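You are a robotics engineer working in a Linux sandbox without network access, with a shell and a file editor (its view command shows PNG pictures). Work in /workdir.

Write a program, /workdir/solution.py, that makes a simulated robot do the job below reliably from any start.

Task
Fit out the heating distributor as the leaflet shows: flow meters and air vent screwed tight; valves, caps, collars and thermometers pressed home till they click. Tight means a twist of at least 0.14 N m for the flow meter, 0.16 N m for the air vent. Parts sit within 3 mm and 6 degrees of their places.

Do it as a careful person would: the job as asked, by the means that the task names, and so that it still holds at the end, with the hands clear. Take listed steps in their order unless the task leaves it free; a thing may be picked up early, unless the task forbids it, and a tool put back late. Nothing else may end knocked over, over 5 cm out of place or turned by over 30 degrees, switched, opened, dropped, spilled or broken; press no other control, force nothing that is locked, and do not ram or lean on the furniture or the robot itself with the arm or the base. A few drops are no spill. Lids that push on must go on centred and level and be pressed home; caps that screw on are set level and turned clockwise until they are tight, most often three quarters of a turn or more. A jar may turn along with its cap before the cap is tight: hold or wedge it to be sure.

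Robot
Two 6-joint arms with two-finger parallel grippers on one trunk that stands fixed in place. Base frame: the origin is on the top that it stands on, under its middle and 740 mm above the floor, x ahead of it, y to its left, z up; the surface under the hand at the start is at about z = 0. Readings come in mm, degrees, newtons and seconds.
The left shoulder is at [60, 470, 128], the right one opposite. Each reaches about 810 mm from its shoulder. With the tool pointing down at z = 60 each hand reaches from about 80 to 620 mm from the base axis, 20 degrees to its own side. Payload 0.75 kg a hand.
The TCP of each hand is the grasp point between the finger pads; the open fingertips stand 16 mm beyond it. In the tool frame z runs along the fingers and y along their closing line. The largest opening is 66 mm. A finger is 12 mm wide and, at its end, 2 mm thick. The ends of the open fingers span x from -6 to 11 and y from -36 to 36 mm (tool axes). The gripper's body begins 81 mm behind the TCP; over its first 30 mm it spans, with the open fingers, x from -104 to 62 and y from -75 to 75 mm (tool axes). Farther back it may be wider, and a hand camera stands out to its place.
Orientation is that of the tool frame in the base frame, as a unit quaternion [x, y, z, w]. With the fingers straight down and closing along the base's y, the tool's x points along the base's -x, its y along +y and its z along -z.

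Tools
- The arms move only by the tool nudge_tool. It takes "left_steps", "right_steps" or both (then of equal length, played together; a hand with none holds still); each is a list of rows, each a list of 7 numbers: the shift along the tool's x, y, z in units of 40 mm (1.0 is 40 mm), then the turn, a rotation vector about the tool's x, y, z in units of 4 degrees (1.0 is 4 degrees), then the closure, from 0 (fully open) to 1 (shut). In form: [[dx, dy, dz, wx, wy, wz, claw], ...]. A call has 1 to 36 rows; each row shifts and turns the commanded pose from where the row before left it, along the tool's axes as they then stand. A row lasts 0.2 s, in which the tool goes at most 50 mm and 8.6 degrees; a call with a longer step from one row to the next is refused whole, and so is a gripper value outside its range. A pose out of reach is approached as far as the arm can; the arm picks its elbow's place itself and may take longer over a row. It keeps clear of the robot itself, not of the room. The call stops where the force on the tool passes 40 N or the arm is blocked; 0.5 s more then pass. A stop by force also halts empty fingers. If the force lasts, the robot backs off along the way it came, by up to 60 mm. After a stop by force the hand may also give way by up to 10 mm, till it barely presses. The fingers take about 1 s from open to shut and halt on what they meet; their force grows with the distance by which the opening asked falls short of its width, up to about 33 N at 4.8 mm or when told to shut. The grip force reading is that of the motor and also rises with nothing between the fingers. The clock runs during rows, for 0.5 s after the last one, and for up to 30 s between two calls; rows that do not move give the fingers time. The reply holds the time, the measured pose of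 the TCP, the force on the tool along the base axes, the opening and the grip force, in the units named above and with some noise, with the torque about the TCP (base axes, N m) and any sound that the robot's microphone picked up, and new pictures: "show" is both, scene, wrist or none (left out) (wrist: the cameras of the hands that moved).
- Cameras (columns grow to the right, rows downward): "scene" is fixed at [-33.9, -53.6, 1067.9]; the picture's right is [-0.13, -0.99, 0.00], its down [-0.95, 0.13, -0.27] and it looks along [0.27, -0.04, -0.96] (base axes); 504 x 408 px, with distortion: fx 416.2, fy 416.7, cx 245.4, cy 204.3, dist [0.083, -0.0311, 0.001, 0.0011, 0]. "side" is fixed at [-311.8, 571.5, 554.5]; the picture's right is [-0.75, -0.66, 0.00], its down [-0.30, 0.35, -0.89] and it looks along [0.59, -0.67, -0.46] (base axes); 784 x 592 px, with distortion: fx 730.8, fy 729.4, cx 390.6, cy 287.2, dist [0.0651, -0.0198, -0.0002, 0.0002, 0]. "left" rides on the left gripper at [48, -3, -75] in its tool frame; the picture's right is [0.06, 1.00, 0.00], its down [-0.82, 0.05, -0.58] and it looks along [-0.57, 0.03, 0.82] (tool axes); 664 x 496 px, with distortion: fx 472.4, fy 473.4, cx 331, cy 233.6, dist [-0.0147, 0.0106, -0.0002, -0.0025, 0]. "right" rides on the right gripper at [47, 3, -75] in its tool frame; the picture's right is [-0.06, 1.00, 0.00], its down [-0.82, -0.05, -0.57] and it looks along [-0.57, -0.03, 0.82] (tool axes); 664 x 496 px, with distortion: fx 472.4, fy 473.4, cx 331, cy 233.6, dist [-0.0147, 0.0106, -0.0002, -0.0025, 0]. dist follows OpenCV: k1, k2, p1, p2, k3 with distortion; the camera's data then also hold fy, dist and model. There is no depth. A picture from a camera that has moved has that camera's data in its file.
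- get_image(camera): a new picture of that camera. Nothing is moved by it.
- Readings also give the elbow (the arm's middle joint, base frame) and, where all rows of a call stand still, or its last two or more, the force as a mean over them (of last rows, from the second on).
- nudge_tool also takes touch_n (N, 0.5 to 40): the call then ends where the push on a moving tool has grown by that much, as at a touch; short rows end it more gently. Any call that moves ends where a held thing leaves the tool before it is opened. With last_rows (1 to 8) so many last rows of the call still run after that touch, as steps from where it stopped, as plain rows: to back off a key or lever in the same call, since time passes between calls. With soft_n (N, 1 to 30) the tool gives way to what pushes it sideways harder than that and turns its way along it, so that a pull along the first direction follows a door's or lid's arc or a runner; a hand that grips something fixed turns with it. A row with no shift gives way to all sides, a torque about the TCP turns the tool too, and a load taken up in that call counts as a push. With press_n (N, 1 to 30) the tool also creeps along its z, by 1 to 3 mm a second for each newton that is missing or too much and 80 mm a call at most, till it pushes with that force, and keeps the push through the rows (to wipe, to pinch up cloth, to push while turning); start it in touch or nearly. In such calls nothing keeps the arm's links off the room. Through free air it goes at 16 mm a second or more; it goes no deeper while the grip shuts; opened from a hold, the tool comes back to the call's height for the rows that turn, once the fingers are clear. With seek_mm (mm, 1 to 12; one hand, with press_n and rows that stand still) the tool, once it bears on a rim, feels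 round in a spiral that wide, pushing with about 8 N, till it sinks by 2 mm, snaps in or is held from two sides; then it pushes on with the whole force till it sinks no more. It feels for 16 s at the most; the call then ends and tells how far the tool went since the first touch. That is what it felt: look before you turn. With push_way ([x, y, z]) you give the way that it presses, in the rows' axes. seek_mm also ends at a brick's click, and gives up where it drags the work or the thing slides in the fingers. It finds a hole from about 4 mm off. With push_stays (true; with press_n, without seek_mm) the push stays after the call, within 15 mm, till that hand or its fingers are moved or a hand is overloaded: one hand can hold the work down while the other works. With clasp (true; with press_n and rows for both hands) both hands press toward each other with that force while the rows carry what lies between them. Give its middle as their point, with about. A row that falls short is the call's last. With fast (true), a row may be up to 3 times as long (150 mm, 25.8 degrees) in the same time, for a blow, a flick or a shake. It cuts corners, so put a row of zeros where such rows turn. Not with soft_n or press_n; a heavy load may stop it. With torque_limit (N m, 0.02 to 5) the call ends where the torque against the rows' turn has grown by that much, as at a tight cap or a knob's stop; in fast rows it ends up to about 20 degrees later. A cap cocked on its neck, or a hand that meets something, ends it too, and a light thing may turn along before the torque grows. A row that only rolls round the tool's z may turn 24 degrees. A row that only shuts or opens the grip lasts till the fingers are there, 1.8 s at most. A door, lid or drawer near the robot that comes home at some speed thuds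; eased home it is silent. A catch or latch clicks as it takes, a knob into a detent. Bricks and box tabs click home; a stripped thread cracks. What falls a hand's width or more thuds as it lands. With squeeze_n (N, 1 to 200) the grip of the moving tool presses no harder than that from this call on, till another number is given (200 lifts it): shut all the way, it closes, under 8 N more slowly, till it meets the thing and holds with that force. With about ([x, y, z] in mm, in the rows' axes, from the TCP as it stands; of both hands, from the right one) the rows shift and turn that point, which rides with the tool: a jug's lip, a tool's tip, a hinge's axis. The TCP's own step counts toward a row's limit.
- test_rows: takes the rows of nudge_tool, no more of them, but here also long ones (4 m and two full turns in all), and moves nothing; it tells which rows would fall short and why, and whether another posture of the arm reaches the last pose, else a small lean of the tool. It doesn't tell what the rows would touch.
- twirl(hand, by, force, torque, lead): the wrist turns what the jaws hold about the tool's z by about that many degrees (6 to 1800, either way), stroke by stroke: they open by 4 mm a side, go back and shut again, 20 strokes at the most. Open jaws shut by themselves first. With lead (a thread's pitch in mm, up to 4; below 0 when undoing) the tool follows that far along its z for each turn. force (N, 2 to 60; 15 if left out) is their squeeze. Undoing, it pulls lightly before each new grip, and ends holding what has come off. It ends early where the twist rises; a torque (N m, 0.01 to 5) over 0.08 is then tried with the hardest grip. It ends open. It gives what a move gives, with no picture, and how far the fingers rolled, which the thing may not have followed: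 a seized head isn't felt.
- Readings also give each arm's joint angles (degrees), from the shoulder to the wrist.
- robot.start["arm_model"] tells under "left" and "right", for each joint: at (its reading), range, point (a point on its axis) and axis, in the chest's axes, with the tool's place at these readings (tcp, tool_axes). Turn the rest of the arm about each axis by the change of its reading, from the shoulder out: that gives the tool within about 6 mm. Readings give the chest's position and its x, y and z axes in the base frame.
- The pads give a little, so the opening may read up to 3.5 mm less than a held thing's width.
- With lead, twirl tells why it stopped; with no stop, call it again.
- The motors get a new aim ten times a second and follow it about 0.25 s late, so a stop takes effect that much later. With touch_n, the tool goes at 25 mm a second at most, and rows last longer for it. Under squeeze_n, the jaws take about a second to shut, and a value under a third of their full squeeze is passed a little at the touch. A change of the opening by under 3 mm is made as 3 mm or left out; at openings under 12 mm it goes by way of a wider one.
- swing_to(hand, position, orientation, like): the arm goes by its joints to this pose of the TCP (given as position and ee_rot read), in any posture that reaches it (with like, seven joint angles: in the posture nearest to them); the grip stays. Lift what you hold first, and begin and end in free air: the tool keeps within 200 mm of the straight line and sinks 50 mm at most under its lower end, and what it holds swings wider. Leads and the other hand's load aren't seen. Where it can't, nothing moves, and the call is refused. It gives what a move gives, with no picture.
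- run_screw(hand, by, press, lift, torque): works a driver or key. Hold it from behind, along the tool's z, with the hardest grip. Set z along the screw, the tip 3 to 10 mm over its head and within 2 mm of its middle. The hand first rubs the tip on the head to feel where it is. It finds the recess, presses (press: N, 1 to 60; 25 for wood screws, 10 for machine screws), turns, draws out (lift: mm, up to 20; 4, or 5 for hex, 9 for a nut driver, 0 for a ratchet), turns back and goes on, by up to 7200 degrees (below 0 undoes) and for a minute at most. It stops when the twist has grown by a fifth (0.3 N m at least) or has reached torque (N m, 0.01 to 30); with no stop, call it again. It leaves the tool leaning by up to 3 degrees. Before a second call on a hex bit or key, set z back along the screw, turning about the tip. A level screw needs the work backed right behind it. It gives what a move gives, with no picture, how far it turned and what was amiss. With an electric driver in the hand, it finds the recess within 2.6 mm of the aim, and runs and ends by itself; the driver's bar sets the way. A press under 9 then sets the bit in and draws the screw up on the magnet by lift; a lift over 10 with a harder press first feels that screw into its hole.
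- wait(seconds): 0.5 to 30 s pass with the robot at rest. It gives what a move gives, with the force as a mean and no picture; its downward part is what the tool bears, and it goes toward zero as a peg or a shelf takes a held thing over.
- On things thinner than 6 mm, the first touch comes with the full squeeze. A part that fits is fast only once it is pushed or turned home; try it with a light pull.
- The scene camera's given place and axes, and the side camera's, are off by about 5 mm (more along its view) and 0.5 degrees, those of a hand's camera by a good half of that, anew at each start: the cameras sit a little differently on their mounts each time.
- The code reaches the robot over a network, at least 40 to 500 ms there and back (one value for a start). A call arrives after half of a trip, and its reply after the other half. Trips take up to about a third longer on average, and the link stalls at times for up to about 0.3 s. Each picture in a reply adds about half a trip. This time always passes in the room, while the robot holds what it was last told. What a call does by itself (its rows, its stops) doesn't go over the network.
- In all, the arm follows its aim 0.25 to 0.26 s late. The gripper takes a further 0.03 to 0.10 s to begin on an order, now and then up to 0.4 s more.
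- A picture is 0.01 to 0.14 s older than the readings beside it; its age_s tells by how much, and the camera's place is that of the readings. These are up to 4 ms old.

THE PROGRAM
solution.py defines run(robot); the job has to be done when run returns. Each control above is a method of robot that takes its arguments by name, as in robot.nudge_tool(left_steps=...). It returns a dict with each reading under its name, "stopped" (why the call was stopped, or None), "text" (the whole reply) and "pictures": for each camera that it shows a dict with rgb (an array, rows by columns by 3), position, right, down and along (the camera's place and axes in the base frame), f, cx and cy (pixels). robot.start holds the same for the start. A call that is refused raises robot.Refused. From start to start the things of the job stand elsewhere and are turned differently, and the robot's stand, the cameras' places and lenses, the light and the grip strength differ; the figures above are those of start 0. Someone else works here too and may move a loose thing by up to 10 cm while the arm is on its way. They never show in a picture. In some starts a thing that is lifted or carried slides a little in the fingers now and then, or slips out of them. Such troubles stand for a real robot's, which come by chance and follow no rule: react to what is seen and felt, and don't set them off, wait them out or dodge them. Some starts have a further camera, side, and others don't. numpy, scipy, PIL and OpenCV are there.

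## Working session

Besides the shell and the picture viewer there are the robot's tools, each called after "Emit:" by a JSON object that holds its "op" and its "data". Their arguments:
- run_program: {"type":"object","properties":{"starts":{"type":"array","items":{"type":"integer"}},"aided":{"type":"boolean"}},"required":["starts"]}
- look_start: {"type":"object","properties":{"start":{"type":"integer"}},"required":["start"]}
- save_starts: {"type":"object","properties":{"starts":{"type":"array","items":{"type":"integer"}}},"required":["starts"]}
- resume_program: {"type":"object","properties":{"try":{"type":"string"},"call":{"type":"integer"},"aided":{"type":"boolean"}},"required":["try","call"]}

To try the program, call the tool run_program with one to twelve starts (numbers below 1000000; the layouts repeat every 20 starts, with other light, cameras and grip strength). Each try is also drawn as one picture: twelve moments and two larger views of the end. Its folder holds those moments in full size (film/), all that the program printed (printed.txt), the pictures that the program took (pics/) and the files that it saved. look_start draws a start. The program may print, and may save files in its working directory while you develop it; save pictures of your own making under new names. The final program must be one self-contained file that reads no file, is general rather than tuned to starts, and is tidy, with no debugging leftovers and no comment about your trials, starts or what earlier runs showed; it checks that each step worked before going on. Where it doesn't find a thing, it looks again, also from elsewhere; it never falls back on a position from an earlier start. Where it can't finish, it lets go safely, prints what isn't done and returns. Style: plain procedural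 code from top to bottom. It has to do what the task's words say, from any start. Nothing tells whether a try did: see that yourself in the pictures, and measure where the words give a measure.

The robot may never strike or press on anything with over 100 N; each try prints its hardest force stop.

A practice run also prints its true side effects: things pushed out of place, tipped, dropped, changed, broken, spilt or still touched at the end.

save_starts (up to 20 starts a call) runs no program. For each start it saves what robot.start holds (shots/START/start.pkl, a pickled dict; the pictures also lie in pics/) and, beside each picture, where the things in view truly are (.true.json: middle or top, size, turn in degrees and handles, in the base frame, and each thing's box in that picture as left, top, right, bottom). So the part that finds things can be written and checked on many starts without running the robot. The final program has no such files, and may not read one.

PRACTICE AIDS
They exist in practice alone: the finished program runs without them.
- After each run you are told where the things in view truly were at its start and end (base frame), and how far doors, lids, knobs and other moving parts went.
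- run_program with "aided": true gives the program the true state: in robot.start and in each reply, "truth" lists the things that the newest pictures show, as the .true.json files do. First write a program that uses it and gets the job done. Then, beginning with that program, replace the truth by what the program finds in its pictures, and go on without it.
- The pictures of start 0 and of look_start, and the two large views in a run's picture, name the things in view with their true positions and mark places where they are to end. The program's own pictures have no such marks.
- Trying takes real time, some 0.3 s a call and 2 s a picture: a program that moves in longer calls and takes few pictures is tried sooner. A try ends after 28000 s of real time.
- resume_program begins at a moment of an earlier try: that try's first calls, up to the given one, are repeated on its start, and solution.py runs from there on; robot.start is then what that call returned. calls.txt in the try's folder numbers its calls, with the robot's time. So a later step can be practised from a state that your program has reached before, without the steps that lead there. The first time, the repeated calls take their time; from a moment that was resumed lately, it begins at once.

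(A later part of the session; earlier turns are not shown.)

View /workdir/v/a.png

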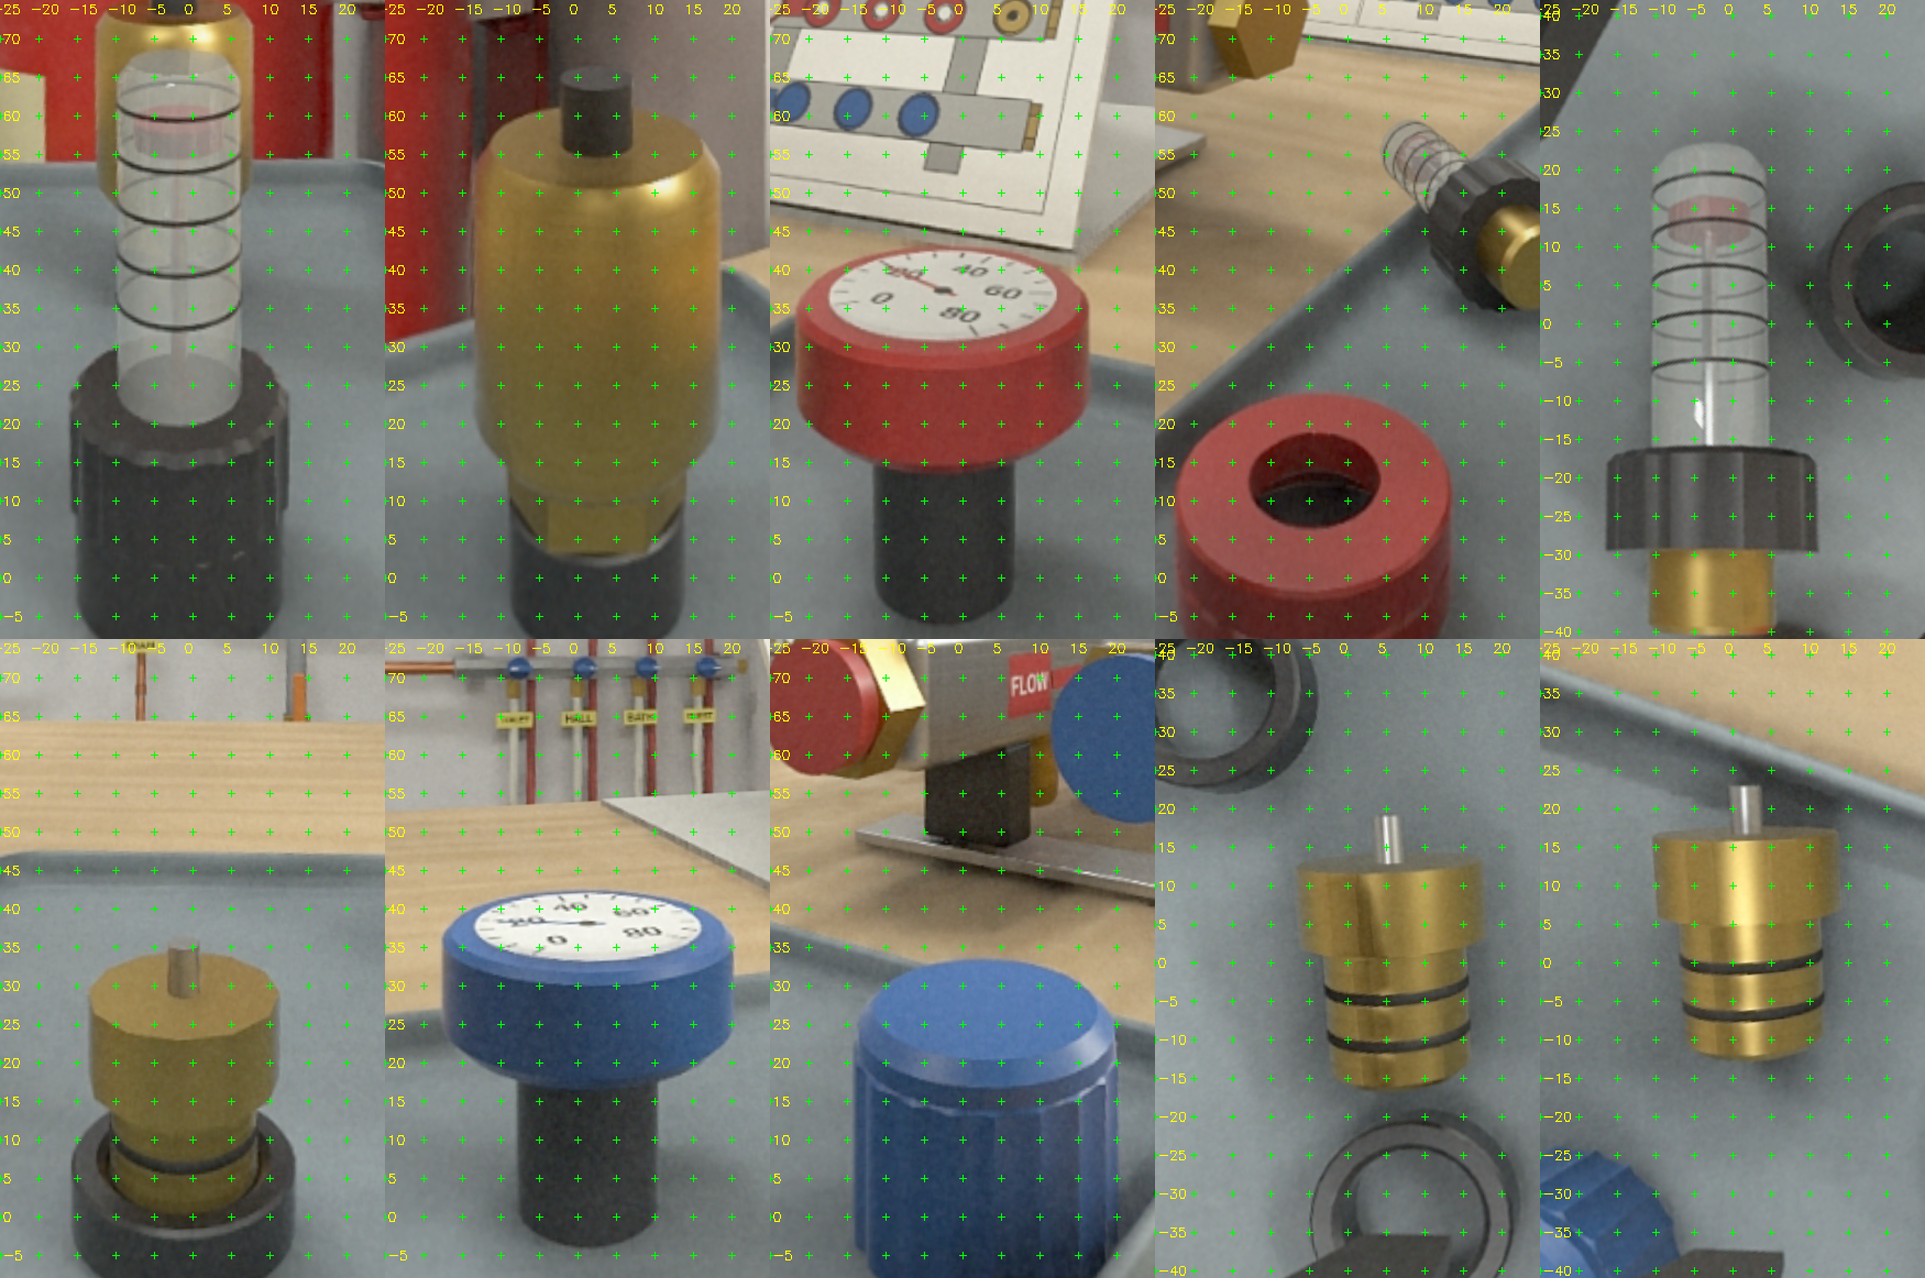

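View /workdir/v/b.png

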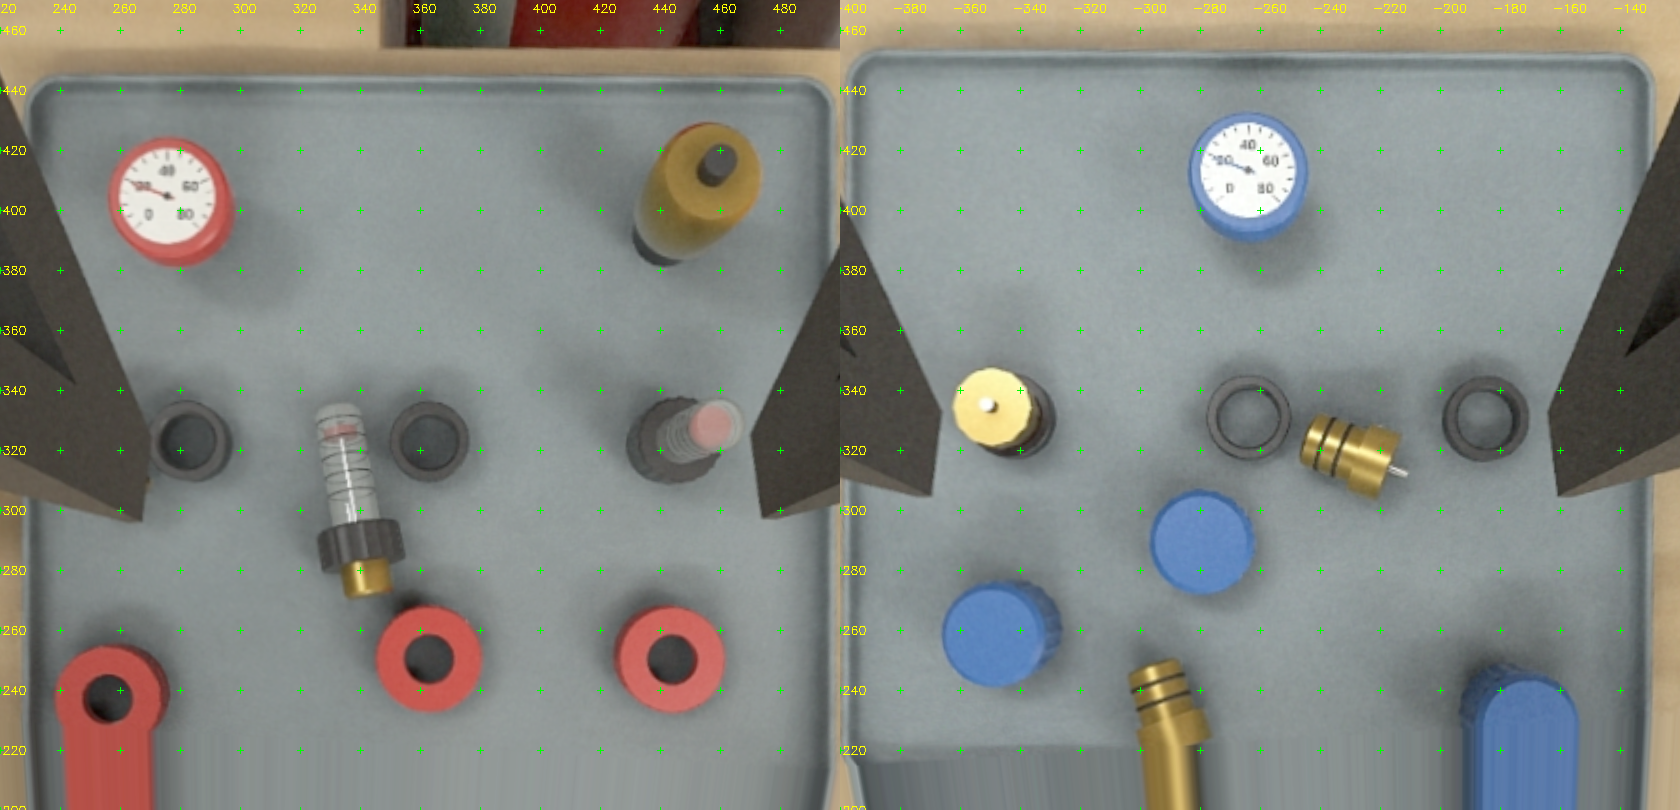

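```bash
cd /workdir; ls; ls src runs v | head -100; cat src/a_head.py src/b_geom.py
```

```text
an1.py
arm0.py
ba0.pkl
ba0.py
ba1.pkl
ba1.py
ba2.pkl
ba2.py
ba3.pkl
ba3.py
cal0.pkl
cal0.py
dev.py
exp1.py
fing.py
mont.py
pics
runs
sheet.py
shots
solution.py
src
start0
v
runs:
002_start0
003_start0
004_start0
005_start0

src:
a_head.py
b_geom.py

v:
a.png
b.png
scene_a.png
scene_b.png
t1.png
t12.png
import cv2
import numpy as np
from scipy.spatial.transform import Rotation

HANDS = ("left", "right")


# ---------------------------------------------------------------- poses

def pose(position=(0, 0, 0), turn=(0, 0, 0)):
    """A 4 x 4 pose from a position and a rotation vector (radians)."""
    T = np.eye(4)
    T[:3, :3] = cv2.Rodrigues(np.array(turn, float))[0]
    T[:3, 3] = position
    return T


def inverse(T):
    out = np.eye(4)
    out[:3, :3] = T[:3, :3].T
    out[:3, 3] = -T[:3, :3].T @ T[:3, 3]
    return out


def apply(T, points):
    return np.asarray(points) @ T[:3, :3].T + T[:3, 3]


def shifted(T, by):
    return pose(by) @ T


def raised(T, height):
    return shifted(T, (0, 0, height))


def difference(A, B):
    """The shift and the turn, in the outer frame's axes, that lead from pose A to pose B."""
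    return np.r_[B[:3, 3] - A[:3, 3], Rotation.from_matrix(B[:3, :3] @ A[:3, :3].T).as_rotvec()]


def moved(T, by):
    """The pose T shifted by by[:3] and turned about its own origin by by[3:], in the outer frame's axes."""
    out = pose(turn=by[3:]) @ T
    out[:3, 3] = T[:3, 3] + by[:3]
    return out


def unit(v):
    return v / np.linalg.norm(v, axis=-1, keepdims=True)


def angle_between(a, b):
    return np.degrees(np.arccos(np.clip(a @ b, -1, 1)))


def hand_pose(position, yaw, tilt=0):
    """Fingers down, turned by yaw; a positive tilt lowers the camera's side (degrees)."""
    return pose(position, (0, 0, np.radians(yaw))) @ pose(turn=(0, np.radians(180 - tilt), 0))
```

```bash
cd /workdir; cat arm0.py; cat exp1.py; cat dev.py
```

```text
JOINTS=[0,1,3,4,5,6]
OPEN=66.
def make_arm(robot,side):
    m=robot.start['arm_model'][side]; chest=pose(robot.start['chest position'])
    home=pose(m['tcp']); home[:3,:3]=Rotation.from_matrix(np.array(m['tool_axes']).T).as_matrix()
    arm=dict(side=side,q0=np.radians(m['at'])[JOINTS],points=apply(chest,m['point'])[JOINTS],axes=unit(np.array(m['axis'])[JOINTS]),home=chest@home,limits=np.radians(m['range'])[JOINTS],offset=np.zeros(6),sag=np.zeros(6),play=np.zeros(6),claw=0.)
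    note(arm,robot.start); arm['cmd']=arm['q'].copy()
    return arm
def kinematics(arm,q):
    T=np.eye(4);P=np.zeros((6,3));A=np.zeros((6,3))
    for j,(p,a,d) in enumerate(zip(arm['points'],arm['axes'],q-arm['q0'])):
        P[j]=apply(T,p);A[j]=T[:3,:3]@a
        S=pose(turn=a*d);S[:3,3]=p-S[:3,:3]@p;T=T@S
    T=T@arm['home']
    return T,np.vstack([np.cross(A,T[:3,3]-P).T,A.T])
def solve(arm,goal,q):
    for _ in range(25):
        T,J=kinematics(arm,q);e=difference(T,goal)
        if np.abs(e*[1,1,1,300,300,300]).max()<.01: return q
        d=np.linalg.solve(J,e);q=q+d/max(1,abs(d).max()/.4)
    raise ValueError('ik')
def load(arm,q):
    T,J=kinematics(arm,q); out=np.zeros(6)
    for mass,back,n in[(1.0,200,4),(0.9,90,6)]:
        Jp=J[:3]+np.cross(J[3:].T,-back*T[:3,2]).T; out[:n]-=mass*9.81e-3*Jp[2,:n]
    return out
def note(arm,r):
    s=arm['side'];T=pose(r[s+'_position']);T[:3,:3]=Rotation.from_quat(r[s+'_ee_rot']).as_matrix()
    arm['q']=solve(arm,T,np.radians(r[s+'_joint angles'])[JOINTS]);arm['gap']=r[s+'_finger_gap'];arm['reply']=r
def tool(arm,q=None):
    q=arm['q'] if q is None else q
    return kinematics(arm,q+arm['offset']+arm['sag']*load(arm,q))[0]
def joints_for(arm,goal,q):
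    t=solve(arm,goal,q+arm['offset']); return t-arm['offset']-arm['sag']*load(arm,t)
def band(arm,q):
    g=load(arm,q)
    return np.radians([0,-0.075*g[1],0,0,0,0]),np.radians([.14,.15+.1*abs(g[1]),.42,.1,.2,.08])
LOG=[]
def follow(robot,arm,path,still=1,show='none',**kw):
    q=arm['q'];u=arm['play'].copy();c,h=band(arm,q);qc=q+c+u;T=kinematics(arm,qc)[0];rows=[];start=qc
    for nq in path:
        c,h=band(arm,nq);d=nq-q
        go=np.abs(d)>np.radians(0.04)
        u=np.where(go,np.sign(d)*h,np.clip(u,-h*.6,h*.6));q=np.where(go,nq,q);qc=q+c+u
        N=kinematics(arm,qc)[0];D=inverse(T)@N;T=N
        rows.append([*map(float,np.r_[D[:3,3]/40,np.degrees(difference(np.eye(4),D)[3:])/4]),arm['claw']])
    rows+=[[0.]*6+[arm['claw']]]*still
    q0=arm['q']
    for k in range(0,len(rows),36):
        r=robot.nudge_tool(**{arm['side']+'_steps':rows[k:k+36]},show=show if k+36>=len(rows) else 'none',**kw)
        if r['stopped']: print('STOPPED',r['stopped']);break
    note(arm,r)
    C=kinematics(arm,arm['cmd'])[0]
    for x in rows: C=C@pose(np.array(x[:3])*40,np.radians(x[3:6])*4)
    arm['cmd']=solve(arm,C,arm['q'])
    c,h=band(arm,arm['q']);d=arm['q']-q0
    arm['play']=np.where((np.abs(d)>np.radians(.25))&(np.sign(d)==np.sign(u)),u,np.clip(qc-arm['q']-c,-h,h))
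    LOG.append(dict(side=arm['side'],q=arm['q'],q0=q0,last=path[-1]-(path[-2] if len(path)>1 else q0),aim=path[-1],cmd=arm['cmd'],load=load(arm,arm['q']),r=r))
    return r
def travel(robot,arm,q,**kw):
    qs=np.linspace(arm['q'],q,9);Ts=[tool(arm,x) for x in qs];e=np.array([difference(a,b) for a,b in zip(Ts,Ts[1:])])
    n=int(np.ceil(max(np.linalg.norm(e[:,:3],axis=1).max()/26,np.degrees(np.linalg.norm(e[:,3:],axis=1)).max()/6)*8))
    return follow(robot,arm,list(np.linspace(arm['q'],q,max(n,1)+1)[1:]),**kw)
def glide(robot,arm,goal,step=12,**kw):
    T=tool(arm);e=difference(T,goal);n=max(1,int(np.ceil(max(np.linalg.norm(e[:3])/step,np.degrees(np.linalg.norm(e[3:]))/5))))
    q=arm['q'];path=[]
    for k in range(1,n+1): q=joints_for(arm,moved(T,e*k/n),q);path.append(q)
    return follow(robot,arm,path,**kw)
def settle(robot,arm,goal,tol=.5,tries=4):
    for k in range(tries):
        e=difference(tool(arm),goal);print('   settle',k,e[:3].round(1),np.degrees(e[3:]).round(1))
        if np.linalg.norm(e[:3])<tol: break
        glide(robot,arm,goal)
def grip(robot,arm,gap,**kw):
    arm['claw']=float(np.clip(1-gap/OPEN,0,1))
    r=robot.nudge_tool(**{arm['side']+'_steps':[[0.]*6+[arm['claw']]]*2},**{'show':'none',**kw});note(arm,r);return r
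def seed(arm,goal):
    base=arm['points'][0];s=1 if arm['side']=='left' else -1
    w=goal[:3,3]-200*goal[:3,2]-base
    q1=-s*np.arctan2(w[1],w[0]);yaw=np.arctan2(-goal[0,1],goal[1,1])
    return np.array([q1,.2,1.3,0,1.5,(q1+s*yaw+np.pi)%(2*np.pi)-np.pi])
def goto(robot,arm,goal,**kw):
    return travel(robot,arm,joints_for(arm,goal,seed(arm,goal)),**kw)
import pickle
def run(robot):
    L,R=arms=[make_arm(robot,s) for s in HANDS]
    L['offset']=np.radians([-1.02,-.08,.19,.44,1.64,1.84]);R['offset']=np.radians([-1.97,.39,-.79,4,1.92,1.05])
    shots=[]
    def snap(a,tag):
        r=robot.get_image(camera=a['side']); shots.append(dict(tag=tag,side=a['side'],pic=r['pictures'][a['side']],q={b['side']:b['q'] for b in arms},gap={b['side']:b['gap'] for b in arms}))
    def look(a,pt,d,yaw,tilt,tag):
        H=hand_pose((0,0,0),yaw,tilt);H[:3,3]=np.array(pt)-H[:3,:3]@(np.array([-.45,0,.89])*d+[48,0,-75])
        goto(robot,a,H);settle(robot,a,H);snap(a,tag)
    try:
        goto(robot,L,hand_pose((250,330,200),0));goto(robot,R,hand_pose((300,-300,200),0))
        for g in (66,50,33,20,8,0):
            grip(robot,R,g);grip(robot,L,g);snap(R,'gap');print(g,R['gap'],R['reply']['right_grasp_force'])
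        grip(robot,R,66);grip(robot,L,66)
        for pt,d,yaw,tilt in [((330,-443,35),140,0,35),((400,-443,35),150,-30,35),((400,-287,20),130,30,35),((311,-340,15),140,40,0),((311,-340,15),130,-40,-20),((247,-262,10),130,30,25),((330,-365,0),330,0,-20),((520,-400,100),250,-10,45)]:
            goto(robot,R,raised(tool(R),60));look(R,pt,d,yaw,tilt,'part')
        goto(robot,R,hand_pose((300,-300,200),0))
        for pt,d,yaw,tilt in [((338,341,20),130,0,35),((407,263,20),130,-20,40),((324,228,15),125,-20,-10),((240,289,15),125,-70,-10),((240,176,15),135,-60,35),((330,263,0),330,0,-20)]:
            goto(robot,L,raised(tool(L),60));look(L,pt,d,yaw,tilt,'part')
        goto(robot,L,hand_pose((250,330,200),0))
        goto(robot,R,hand_pose((300,-60,200),0));grip(robot,R,27)
        look(L,(300,-60,250),330,-90,60,'hand')
        goto(robot,R,hand_pose((300,-60,200),90));snap(L,'hand')
        look(L,(300,-60,225),220,-90,60,'hand')
        goto(robot,R,hand_pose((300,-60,200),0));snap(L,'hand')
        goto(robot,R,hand_pose((300,-60,200),-90));snap(L,'hand')
    except Exception as e:
        import traceback;traceback.print_exc()
    for l in LOG: l['r'].pop('pictures',None)
    pickle.dump((robot.start,shots,LOG),open('log.pkl','wb'))
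import numpy as np, cv2, pickle, json
from scipy.spatial.transform import Rotation as Rot
def camT(p):
    T=np.eye(4); R=np.array([p['right'],p['down'],p['along']],float).T
    u,s,v=np.linalg.svd(R); T[:3,:3]=u@v; T[:3,3]=p['position']; return T
def toolT(r,h):
    T=np.eye(4); T[:3,:3]=Rot.from_quat(r[h+'_ee_rot']).as_matrix(); T[:3,3]=r[h+'_position']; return T
def Kof(p): return np.array([[p['f'],0,p['cx']],[0,p.get('fy',p['f']),p['cy']],[0,0,1.]])
def undist(p): return cv2.undistort(np.ascontiguousarray(p['rgb']),Kof(p),np.array(p.get('dist',[0,0,0,0,0]),float))
def proj(K,T,X):
    c=(X-T[:3,3])@T[:3,:3]; return c[...,:2]/c[...,2:]*[K[0,0],K[1,1]]+K[:2,2]
def twist(v):
    T=np.eye(4); T[:3,:3]=Rot.from_rotvec(v[3:]).as_matrix(); T[:3,3]=v[:3]; return T

def features(rgb):
    f=np.log(cv2.GaussianBlur(rgb.astype(np.float32),(0,0),0.7)+14)
    return np.dstack([f.mean(2),1.3*((f[...,0]+f[...,1])/2-f[...,2]),1.3*(f[...,0]-f[...,1])])
def sample(img,uv):
    sh=uv.shape[:-1]; u=uv.reshape(-1,2).astype(np.float32); n=len(u); pad=(-n)%256
    u=np.vstack([u,np.zeros((pad,2),np.float32)]).reshape(-1,256,2)
    o=cv2.remap(img,u,None,cv2.INTER_LINEAR,borderMode=cv2.BORDER_REPLICATE)
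    return o.reshape((-1,)+img.shape[2:])[:n].reshape(sh+img.shape[2:])
def hidden(X,eye,cyl,shrink=0.3):
    # cyl rows x,y,z0,z1,r
    d=(eye-X)[:,None]; o=X[:,None,:2]-cyl[:,:2]
    a=(d[...,:2]**2).sum(-1)+1e-9; b=(o*d[...,:2]).sum(-1); c=(o**2).sum(-1)-(cyl[:,4]-shrink)**2
    q=np.sqrt(np.maximum(b*b-a*c,0)); dz=d[...,2]+1e-9
    t0=(cyl[:,2]+shrink-X[:,None,2])/dz; t1=(cyl[:,3]-shrink-X[:,None,2])/dz
    lo=np.maximum(np.maximum((-b-q)/a,np.minimum(t0,t1)),0); hi=np.minimum(np.minimum((-b+q)/a,np.maximum(t0,t1)),1)
    return (hi>lo).any(1)
def match(feat,uv,n,sigma):
    R=int(np.ceil(2.5*sigma))+1; s=np.arange(-R-1,R+2); t=n[:,::-1]*[1,-1]
    prof=sum(sample(feat,uv[:,None]+s[:,None]*n[:,None]+k*t[:,None]) for k in(-1.5,0,1.5))/3
    g=np.linalg.norm(prof[:,2:]-prof[:,:-2],axis=2)
    m=g[:,1:-1]; pk=(m>=g[:,:-2])&(m>g[:,2:])
    st=m*m/(m*m+0.12**2)*(0.7+0.3*m/(m+0.3))
    sc=pk*st*np.exp(-s[2:-2]**2/(2*sigma**2)); k=sc.argmax(1); i=np.arange(len(k))
    a,b,c=g[i,k],g[i,k+1],g[i,k+2]
    return s[2:-2][k]+0.5*(a-c)/np.minimum(a-2*b+c,-1e-6)*pk[i,k], (pk*st)[i,k]
def fingermask(rgbs):
    m=np.max([cv2.GaussianBlur(r.max(2),(0,0),1.5) for r in rgbs],0)
    return m

JI=[0,1,3,4,5,6]
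def armmodel(s,h):
    m=s['arm_model'][h]; C=np.eye(4); C[:3,:3]=np.array(s['chest axes']).T; C[:3,3]=s['chest position']
    T=np.eye(4);u,_,v=np.linalg.svd(np.array(m['tool_axes']).T);T[:3,:3]=u@v;T[:3,3]=m['tcp']
    ax=np.array(m['axis'])[JI];ax/=np.linalg.norm(ax,axis=1)[:,None]
    return dict(q0=np.radians(np.array(m['at'])[JI]),pt=np.array(m['point'])[JI]+[0,0,128],ax=ax,T=twist([0,0,128,0,0,0])@T,lim=np.radians(np.array(m['range'])[JI]))
def fk(m,q):
    T=np.eye(4);P=[];A=[]
    for p,a,d in zip(m['pt'],m['ax'],q-m['q0']):
        P.append(T[:3,:3]@p+T[:3,3]);A.append(T[:3,:3]@a)
        S=np.eye(4);S[:3,:3]=Rot.from_rotvec(a*d).as_matrix();S[:3,3]=p-S[:3,:3]@p;T=T@S
    T=T@m['T'];P=np.array(P);A=np.array(A)
    return T,np.vstack([np.cross(A,T[:3,3]-P).T,A.T])
def perr(T,G): return np.r_[G[:3,3]-T[:3,3],Rot.from_matrix(G[:3,:3]@T[:3,:3].T).as_rotvec()]
def ik(m,G,q):
    for _ in range(30):
        T,J=fk(m,q);d=np.linalg.solve(J,perr(T,G));q=q+d/max(1,abs(d).max()/.3)
    return q
def joints(r,h): return np.radians(np.array(r[h+'_joint angles'])[JI])
```

```bash
cd /workdir; cat ba3.py; cat cal0.py; cat fing.py; cat mont.py
```

```text
import ba1
from ba1 import *
from scipy.optimize import least_squares
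np.set_printoptions(suppress=True,linewidth=200,precision=2,formatter={'float':lambda x:f'{x:6.2f}'})
G0,Ts=pickle.load(open('ba2.pkl','rb')); G.update(G0)
m={h:armmodel(s,h) for h in('left','right')}
Mi=np.linalg.inv(M)
for v in views:
    r=log[v['k']][1];h=v['h'];v['T']=Mi@Ts[v['k']];v['good']=v['k'] not in(10,16,17,20,23,24,25,27)
    v['q']=ik(m[h],toolT(r,h),joints(r,h)); v['F']=np.array(r[h+'_mean force'])
MOUNT={h:np.linalg.inv(toolT(s,h))@camT(s['pictures'][h]) for h in m}
for h in m:
    Xs=[np.linalg.inv(toolT(r,h))@camT(r['pictures'][h]) for hh,r in log if hh==h and h in r['pictures']]
    MOUNT[h][:3,3]=np.mean([x[:3,3] for x in Xs],0);MOUNT[h][:3,:3]=Rot.from_matrix([x[:3,:3] for x in Xs]).mean().as_matrix()
    print(MOUNT[h].round(4).tolist(),np.std([x[:3,3] for x in Xs],0))
for v in views: v['q']=ik(m[v['h']],M@v['T0']@np.linalg.inv(MOUNT[v['h']]),v['q'])
def grav(mm,q):
    # torque of point masses at elbow, wrist centre and hand
    T,J=fk(mm,q); out=np.zeros(6)
    for mass,back,n in[(1.0,200,4),(0.9,90,6)]:
        p=T[:3,3]-back*T[:3,2]; Jp=J[:3]+np.cross(J[3:].T,p-T[:3,3]).T; out[:n]+=-mass*9.81e-3*Jp[2,:n]
    return out
def pred(v,x):
    h=v['h'];g=grav(m[h],v['q'])
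    q=v['q']+np.radians(x[:6]+np.r_[0,x[12],x[13],x[14],x[15],0]*g)
    return twist(np.r_[x[16:19],np.radians(x[19:22])])@fk(m[h],q)[0]@MOUNT[h]@twist(np.r_[x[6:9],np.radians(x[9:12])])
def fit(h,pri):
    vs=[v for v in views if v['h']==h and v['good']]
    def res(x):
        r=[]
        for v in vs:
            A=pred(v,x);B=M@v['T'];c=np.linalg.inv(B)@[290,-45,85,1]
            r+=list(((A@c)[:3]-[290,-45,85])/.3)+list(np.degrees(perr(B,A)[3:])/.15)
        return np.r_[r,x/pri]
    o=least_squares(res,np.zeros(22));r=o.fun[:-22].reshape(-1,6)*[.3,.3,.3,.15,.15,.15]
    return o.x,r
pri=np.r_[[3]*6,[3]*3,[.4]*3,[.2,.3,1,1],[1e-3]*6]
for it in range(2):
  for h in m:
    x,r=fit(h,pri)
    for v in views:
        if v['h']==h and not v['good']:
            v['T']=Mi@pred(v,x)
            for sig in[6,5,4,4,3,3,2,2,1.5]: t=solve([v],[],sig)
            v['good']=t[0]>.52; print(v['k'],t)
keys=[k for k in G if k not in('pitch','Tz','y2','sz0','sz1','sx') and 'br' not in k and 'iz' not in k]
for sig in[2,2,1.5,1.5,1.5,1.5]: t=solve(views,keys,sig)
print(t,{k:round(float(v),2) for k,v in G.items()})
for name,pri in dict(plain=np.r_[[3]*6,[3]*3,[.4]*3,[1e-3]*4,[1e-3]*6],grav=np.r_[[3]*6,[3]*3,[.4]*3,[.2,.3,1,1],[1e-3]*6],base=np.r_[[3]*6,[3]*3,[.4]*3,[.2,.3,1,1],[2]*3,[.5]*3]).items():
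  for h in m:
    x,r=fit(h,pri);print(name,h,x,'rms',np.sqrt((r**2).mean(0)))
    if name=='base':
        for v,rr in zip([v for v in views if v['h']==h and v['good']],r): print('  ',v['k'],rr,v['F'].round())
pickle.dump((G,{v['k']:M@v['T'] for v in views}),open('ba3.pkl','wb'))
from dev import *
from scipy.optimize import least_squares
exec(open('src/b_geom.py').read().replace('Rotation','Rot'));Rotation=Rot;exec(open('arm0.py').read())
np.set_printoptions(suppress=True,linewidth=200,precision=2,formatter={'float':lambda x:f'{x:6.2f}'})
s,log=pickle.load(open('runs/003_start0/log.pkl','rb'))
class Rb: start=s
arms={h:make_arm(Rb,h) for h in('left','right')}
MOUNT={'left':np.array([[0.0586, -0.8171, -0.5736, 47.4354], [0.9983, 0.0481, 0.0336, -3.1147], [0.0001, -0.5745, 0.8185, -75.3742], [0.0, 0.0, 0.0, 1.0]]),'right':np.array([[-0.0609, -0.8168, -0.5737, 47.477], [0.9981, -0.0501, -0.0345, 3.0791], [-0.0005, -0.5748, 0.8183, -75.3481], [0.0, 0.0, 0.0, 1.0]])}
def setcal(x):
    for i,h in enumerate(arms):
        a=arms[h];y=x[16*i:16*i+16];a['offset']=np.radians(y[:6]);a['sag']=np.radians(np.r_[0,y[12:16],0]);a['mount']=MOUNT[h]@pose(y[6:9],np.radians(y[9:12]))
if __name__=='__main__':
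    G,Ts=pickle.load(open('ba3.pkl','rb'))
    obs=[]
    for k,T in Ts.items():
        h,r=log[k];note(arms[h],r);obs.append((h,arms[h]['q'],T))
    def res(x):
        setcal(x);r=[];c0=np.array([290,-45,85.]);W=pose(c0+[x[32],x[33],x[36]],(0,0,np.radians(x[34])))@pose(-c0)
        for h,q,T in obs:
            B=T.copy();B[:3,3]=c0+(B[:3,3]-c0)*(1+x[35]/100);B=W@B;A=tool(arms[h],q)@arms[h]['mount'];c=apply(inverse(B),c0)
            r+=list((apply(A,c)-c0)/.4)+list(np.degrees(difference(B,A)[3:])/.1)
        return np.r_[r,x/np.r_[np.tile(np.r_[[3]*6,[2]*3,[.3]*3,.1,.2,.4,.4],2),3,3,2,1,.01]]
    o=least_squares(res,np.zeros(37));print(o.x[:16],o.x[16:32],o.x[32:],sep='\n');print(np.sqrt((o.fun[:-37].reshape(-1,6)**2).mean(0))*[.4,.4,.4,.1,.1,.1])
    pickle.dump(o.x,open('cal0.pkl','wb'))
else: setcal(pickle.load(open('cal0.pkl','rb')))
def rectify(im,K,Tc,F,u0,u1,v0,v1,sc=6,step=10):
    # plane z=0 of frame F
    u,v=np.meshgrid(np.arange(u0,u1,1/sc),np.arange(v1,v0,-1/sc));o=sample(im,proj(K,Tc,apply(F,np.dstack([u,v,0*u]))));o=np.ascontiguousarray((255*(o[:,:,::-1]/255.)**.7).astype(np.uint8))
    for a in range(int(np.ceil(u0/step))*step,int(u1),step):
        for b in range(int(np.ceil(v0/step))*step,int(v1),step): cv2.drawMarker(o,(int((a-u0)*sc),int((v1-b)*sc)),(0,255,0),0,7)
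        cv2.putText(o,str(a),(int((a-u0)*sc)-8,12),0,.4,(0,255,255))
    for b in range(int(np.ceil(v0/step))*step,int(v1),step): cv2.putText(o,str(b),(2,int((v1-b)*sc)+4),0,.4,(0,255,255))
    return o
def frame(o,u,v):
    F=np.eye(4);F[:3,0]=u;F[:3,1]=v;F[:3,2]=np.cross(u,v);F[:3,3]=o;return F
from cal0 import *
from mont import mont
V=[]
for i in range(20):
    s=pickle.load(open(f'shots/{i}/start.pkl','rb'))
    for h in('left','right'):
        p=s['pictures'][h];im=undist(p);V.append(dict(i=i,h=h,im=im,f=features(im),K=Kof(p),gap=s[h+'_finger_gap'],d=np.zeros(6)))
s,shots,LOG=pickle.load(open('runs/005_start0/log.pkl','rb'))
for v in V: v['g']=V.index(v) if False else 2*v['i']+(v['h']=='right')
for sh in shots[:5]:
    p=sh['pic'];im=undist(p);V.append(dict(i=0,g=1,h='right',im=im,f=features(im),K=Kof(p),gap=sh['gap']['right'],d=V[1]['d']))
# tip corner (+x, outer), tip corner (+x inner), tip corner (-x), ridge base, inner -x base
P=np.array([[9,1.5,17],[9,0,17],[-1,0,17],[19,20,-20],[-20,3,-30.]])
O=[(0,66,-1,(174,133)),(1,66,-1,(178,133)),(2,66,-1,(186,174)),(0,66,1,(488,115)),(1,66,1,(484,115)),(2,66,1,(478,158)),(0,33,-1,(246,129)),(1,33,-1,(251,129)),(2,33,-1,(259,170)),(0,33,1,(413,119)),(1,33,1,(408,119)),(2,33,1,(404,161))]
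LN=[(0,3,66,-1,(0,186)),(0,3,66,1,(664,157)),(2,4,66,-1,(76,496)),(2,4,66,1,(617,496)),(0,3,33,-1,(20,226)),(0,3,33,1,(664,196)),(2,4,33,-1,(191,496)),(2,4,33,1,(501,496))]
C0=pose([0,-0.3,0])@MOUNT['right']
def rs(x):
    Q=x.reshape(5,3);pr=lambda k,g,sg:proj(V[0]['K'],C0,(Q[k]+[0,g/2,0])*[1,sg,1]);r=[]
    for k,g,sg,uv in O:r+=list(pr(k,g,sg)-uv)
    for a,b,g,sg,uv in LN[:5]+LN[6:]:t=unit(pr(b,g,sg)-pr(a,g,sg));r.append(t[0]*(uv-pr(a,g,sg))[1]-t[1]*(uv-pr(a,g,sg))[0])
    return np.r_[r,(x-P.ravel())*.05,10*(Q[3,2]+20),10*(Q[4,2]+30)]
o=least_squares(rs,P.ravel());P=o.x.reshape(5,3);print(P,o.fun)
def lines(P,gap):
    X=[];T=[]
    for sg in(1,-1):
        Q=(P+[0,gap/2,0])*[1,sg,1]
        for a,b,n in[(0,3,30),(1,2,12),(2,4,30)]:
            X.append(Q[a]+np.linspace(0,1,n+2)[1:-1,None]*(Q[b]-Q[a]));T.append(np.tile(unit(Q[b]-Q[a]),(n,1)))
    return np.vstack(X),np.vstack(T)
def cam(v,d): return pose(d[:3])@MOUNT[v['h']]@pose(turn=d[3:])
for v in V[:40]:
    X,T=lines(P,v['gap']);best=[]
    L=cv2.GaussianBlur(v['f'][...,0],(0,0),2.5);uv=proj(v['K'],cam(v,v['d']),X);t=unit(proj(v['K'],cam(v,v['d']),X+.1*T)-uv);n=t[:,::-1]*[1,-1];n[len(n)//2:]*=-1
    ds=np.mgrid[-6:6.1:.75,-6:6.1:.75,-6:6.1:1.5].reshape(3,-1).T
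    u=proj(v['K'],cam(v,v['d']),X[None]-ds[:,None]);g=np.tanh(3*(sample(L,u-3*n)-sample(L,u+3*n))).mean(1)
    v['d'][:3]=ds[np.abs(g).argmax()]
for sig in[5,4,3,3,2,2,1.5,1.5,1.5]:
    N=15+6*40;H=np.zeros((N,N));b=np.zeros(N);sc=[]
    for v in V:
        i=v['g'];X,T=lines(P,v['gap']);C=cam(v,v['d']);uv=proj(v['K'],C,X);t=unit(proj(v['K'],C,X+.1*T)-uv);n=t[:,::-1]*[1,-1]
        r,w=match(v['f'],uv,n,sig);w=w/(1+(r/(.6*sig))**2)*((uv>5)&(uv<[659,491])).all(1);sc.append(w.mean());J=np.zeros((len(X),N))
        for j in range(15):
            Q=P.copy();Q.flat[j]+=.01;J[:,j]=((proj(v['K'],C,lines(Q,v['gap'])[0])-uv)*n).sum(1)/.01
        for j in range(6):
            d=v['d'].copy();d[j]+=1e-4;J[:,15+6*i+j]=((proj(v['K'],cam(v,d),X)-uv)*n).sum(1)/1e-4
        H+=J.T@(J*w[:,None]);b+=J.T@(w*r);pr=1/np.r_[2,2,2,.005,.005,.005]**2*(4 if any(v is w for w in V[:40]) else 0);k=np.arange(6)+15+6*i;H[k,k]+=pr;b[k]-=pr*v['d']
    H[np.arange(15),np.arange(15)]+=1;H[[11,14],[11,14]]+=1e5
    d=np.linalg.solve(H,b);P+=d[:15].reshape(5,3)
    for i,v in enumerate(V[:40]):v['d']+=d[15+6*i:][:6]
print(P,np.round(sc,2));D=np.array([v['d'] for v in V[:40]]);print(D[:6,:3],np.degrees(D[:6,3:]),D.std(0)*[1,1,1,57,57,57],D[::2].mean(0),D[1::2].mean(0))
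v=V[42];im=cv2.resize(v['im'][:,:,::-1],None,fx=2,fy=2)
for u in proj(v['K'],cam(v,v['d']),lines(P,v['gap'])[0]):cv2.circle(im,tuple(((u*2+.5)*16).astype(int)),20,(0,255,0),-1,cv2.LINE_AA,4)
cv2.imwrite('v/a.png',im[150:600])
import cv2, sys, numpy as np, os
# mont.py out cols scale [rot] files...
def mont(files,out,cols=2,sc=1.0,rot=False,crop=None):
    ims=[]
    for f in files:
        im=cv2.imread(f) if isinstance(f,str) else f
        if crop: im=im[crop[1]:crop[3],crop[0]:crop[2]]
        if rot: im=im[::-1,::-1]
        im=cv2.resize(im,None,fx=sc,fy=sc,interpolation=cv2.INTER_CUBIC if sc>=1 else cv2.INTER_AREA)
        if isinstance(f,str): cv2.putText(im,os.path.basename(f)[:-4],(5,16),0,0.5,(0,255,255),1)
        ims.append(im)
    H=max(i.shape[0] for i in ims);W=max(i.shape[1] for i in ims)
    rows=(len(ims)+cols-1)//cols
    o=np.zeros((rows*H,cols*W,3),np.uint8)
    for k,im in enumerate(ims): o[k//cols*H:k//cols*H+im.shape[0],k%cols*W:k%cols*W+im.shape[1]]=im
    cv2.imwrite(out,o)
if __name__=='__main__':
    a=sys.argv[1:]
    rot=a[3]=='rot'
    mont(a[3+rot:],a[0],int(a[1]),float(a[2]),rot)
```

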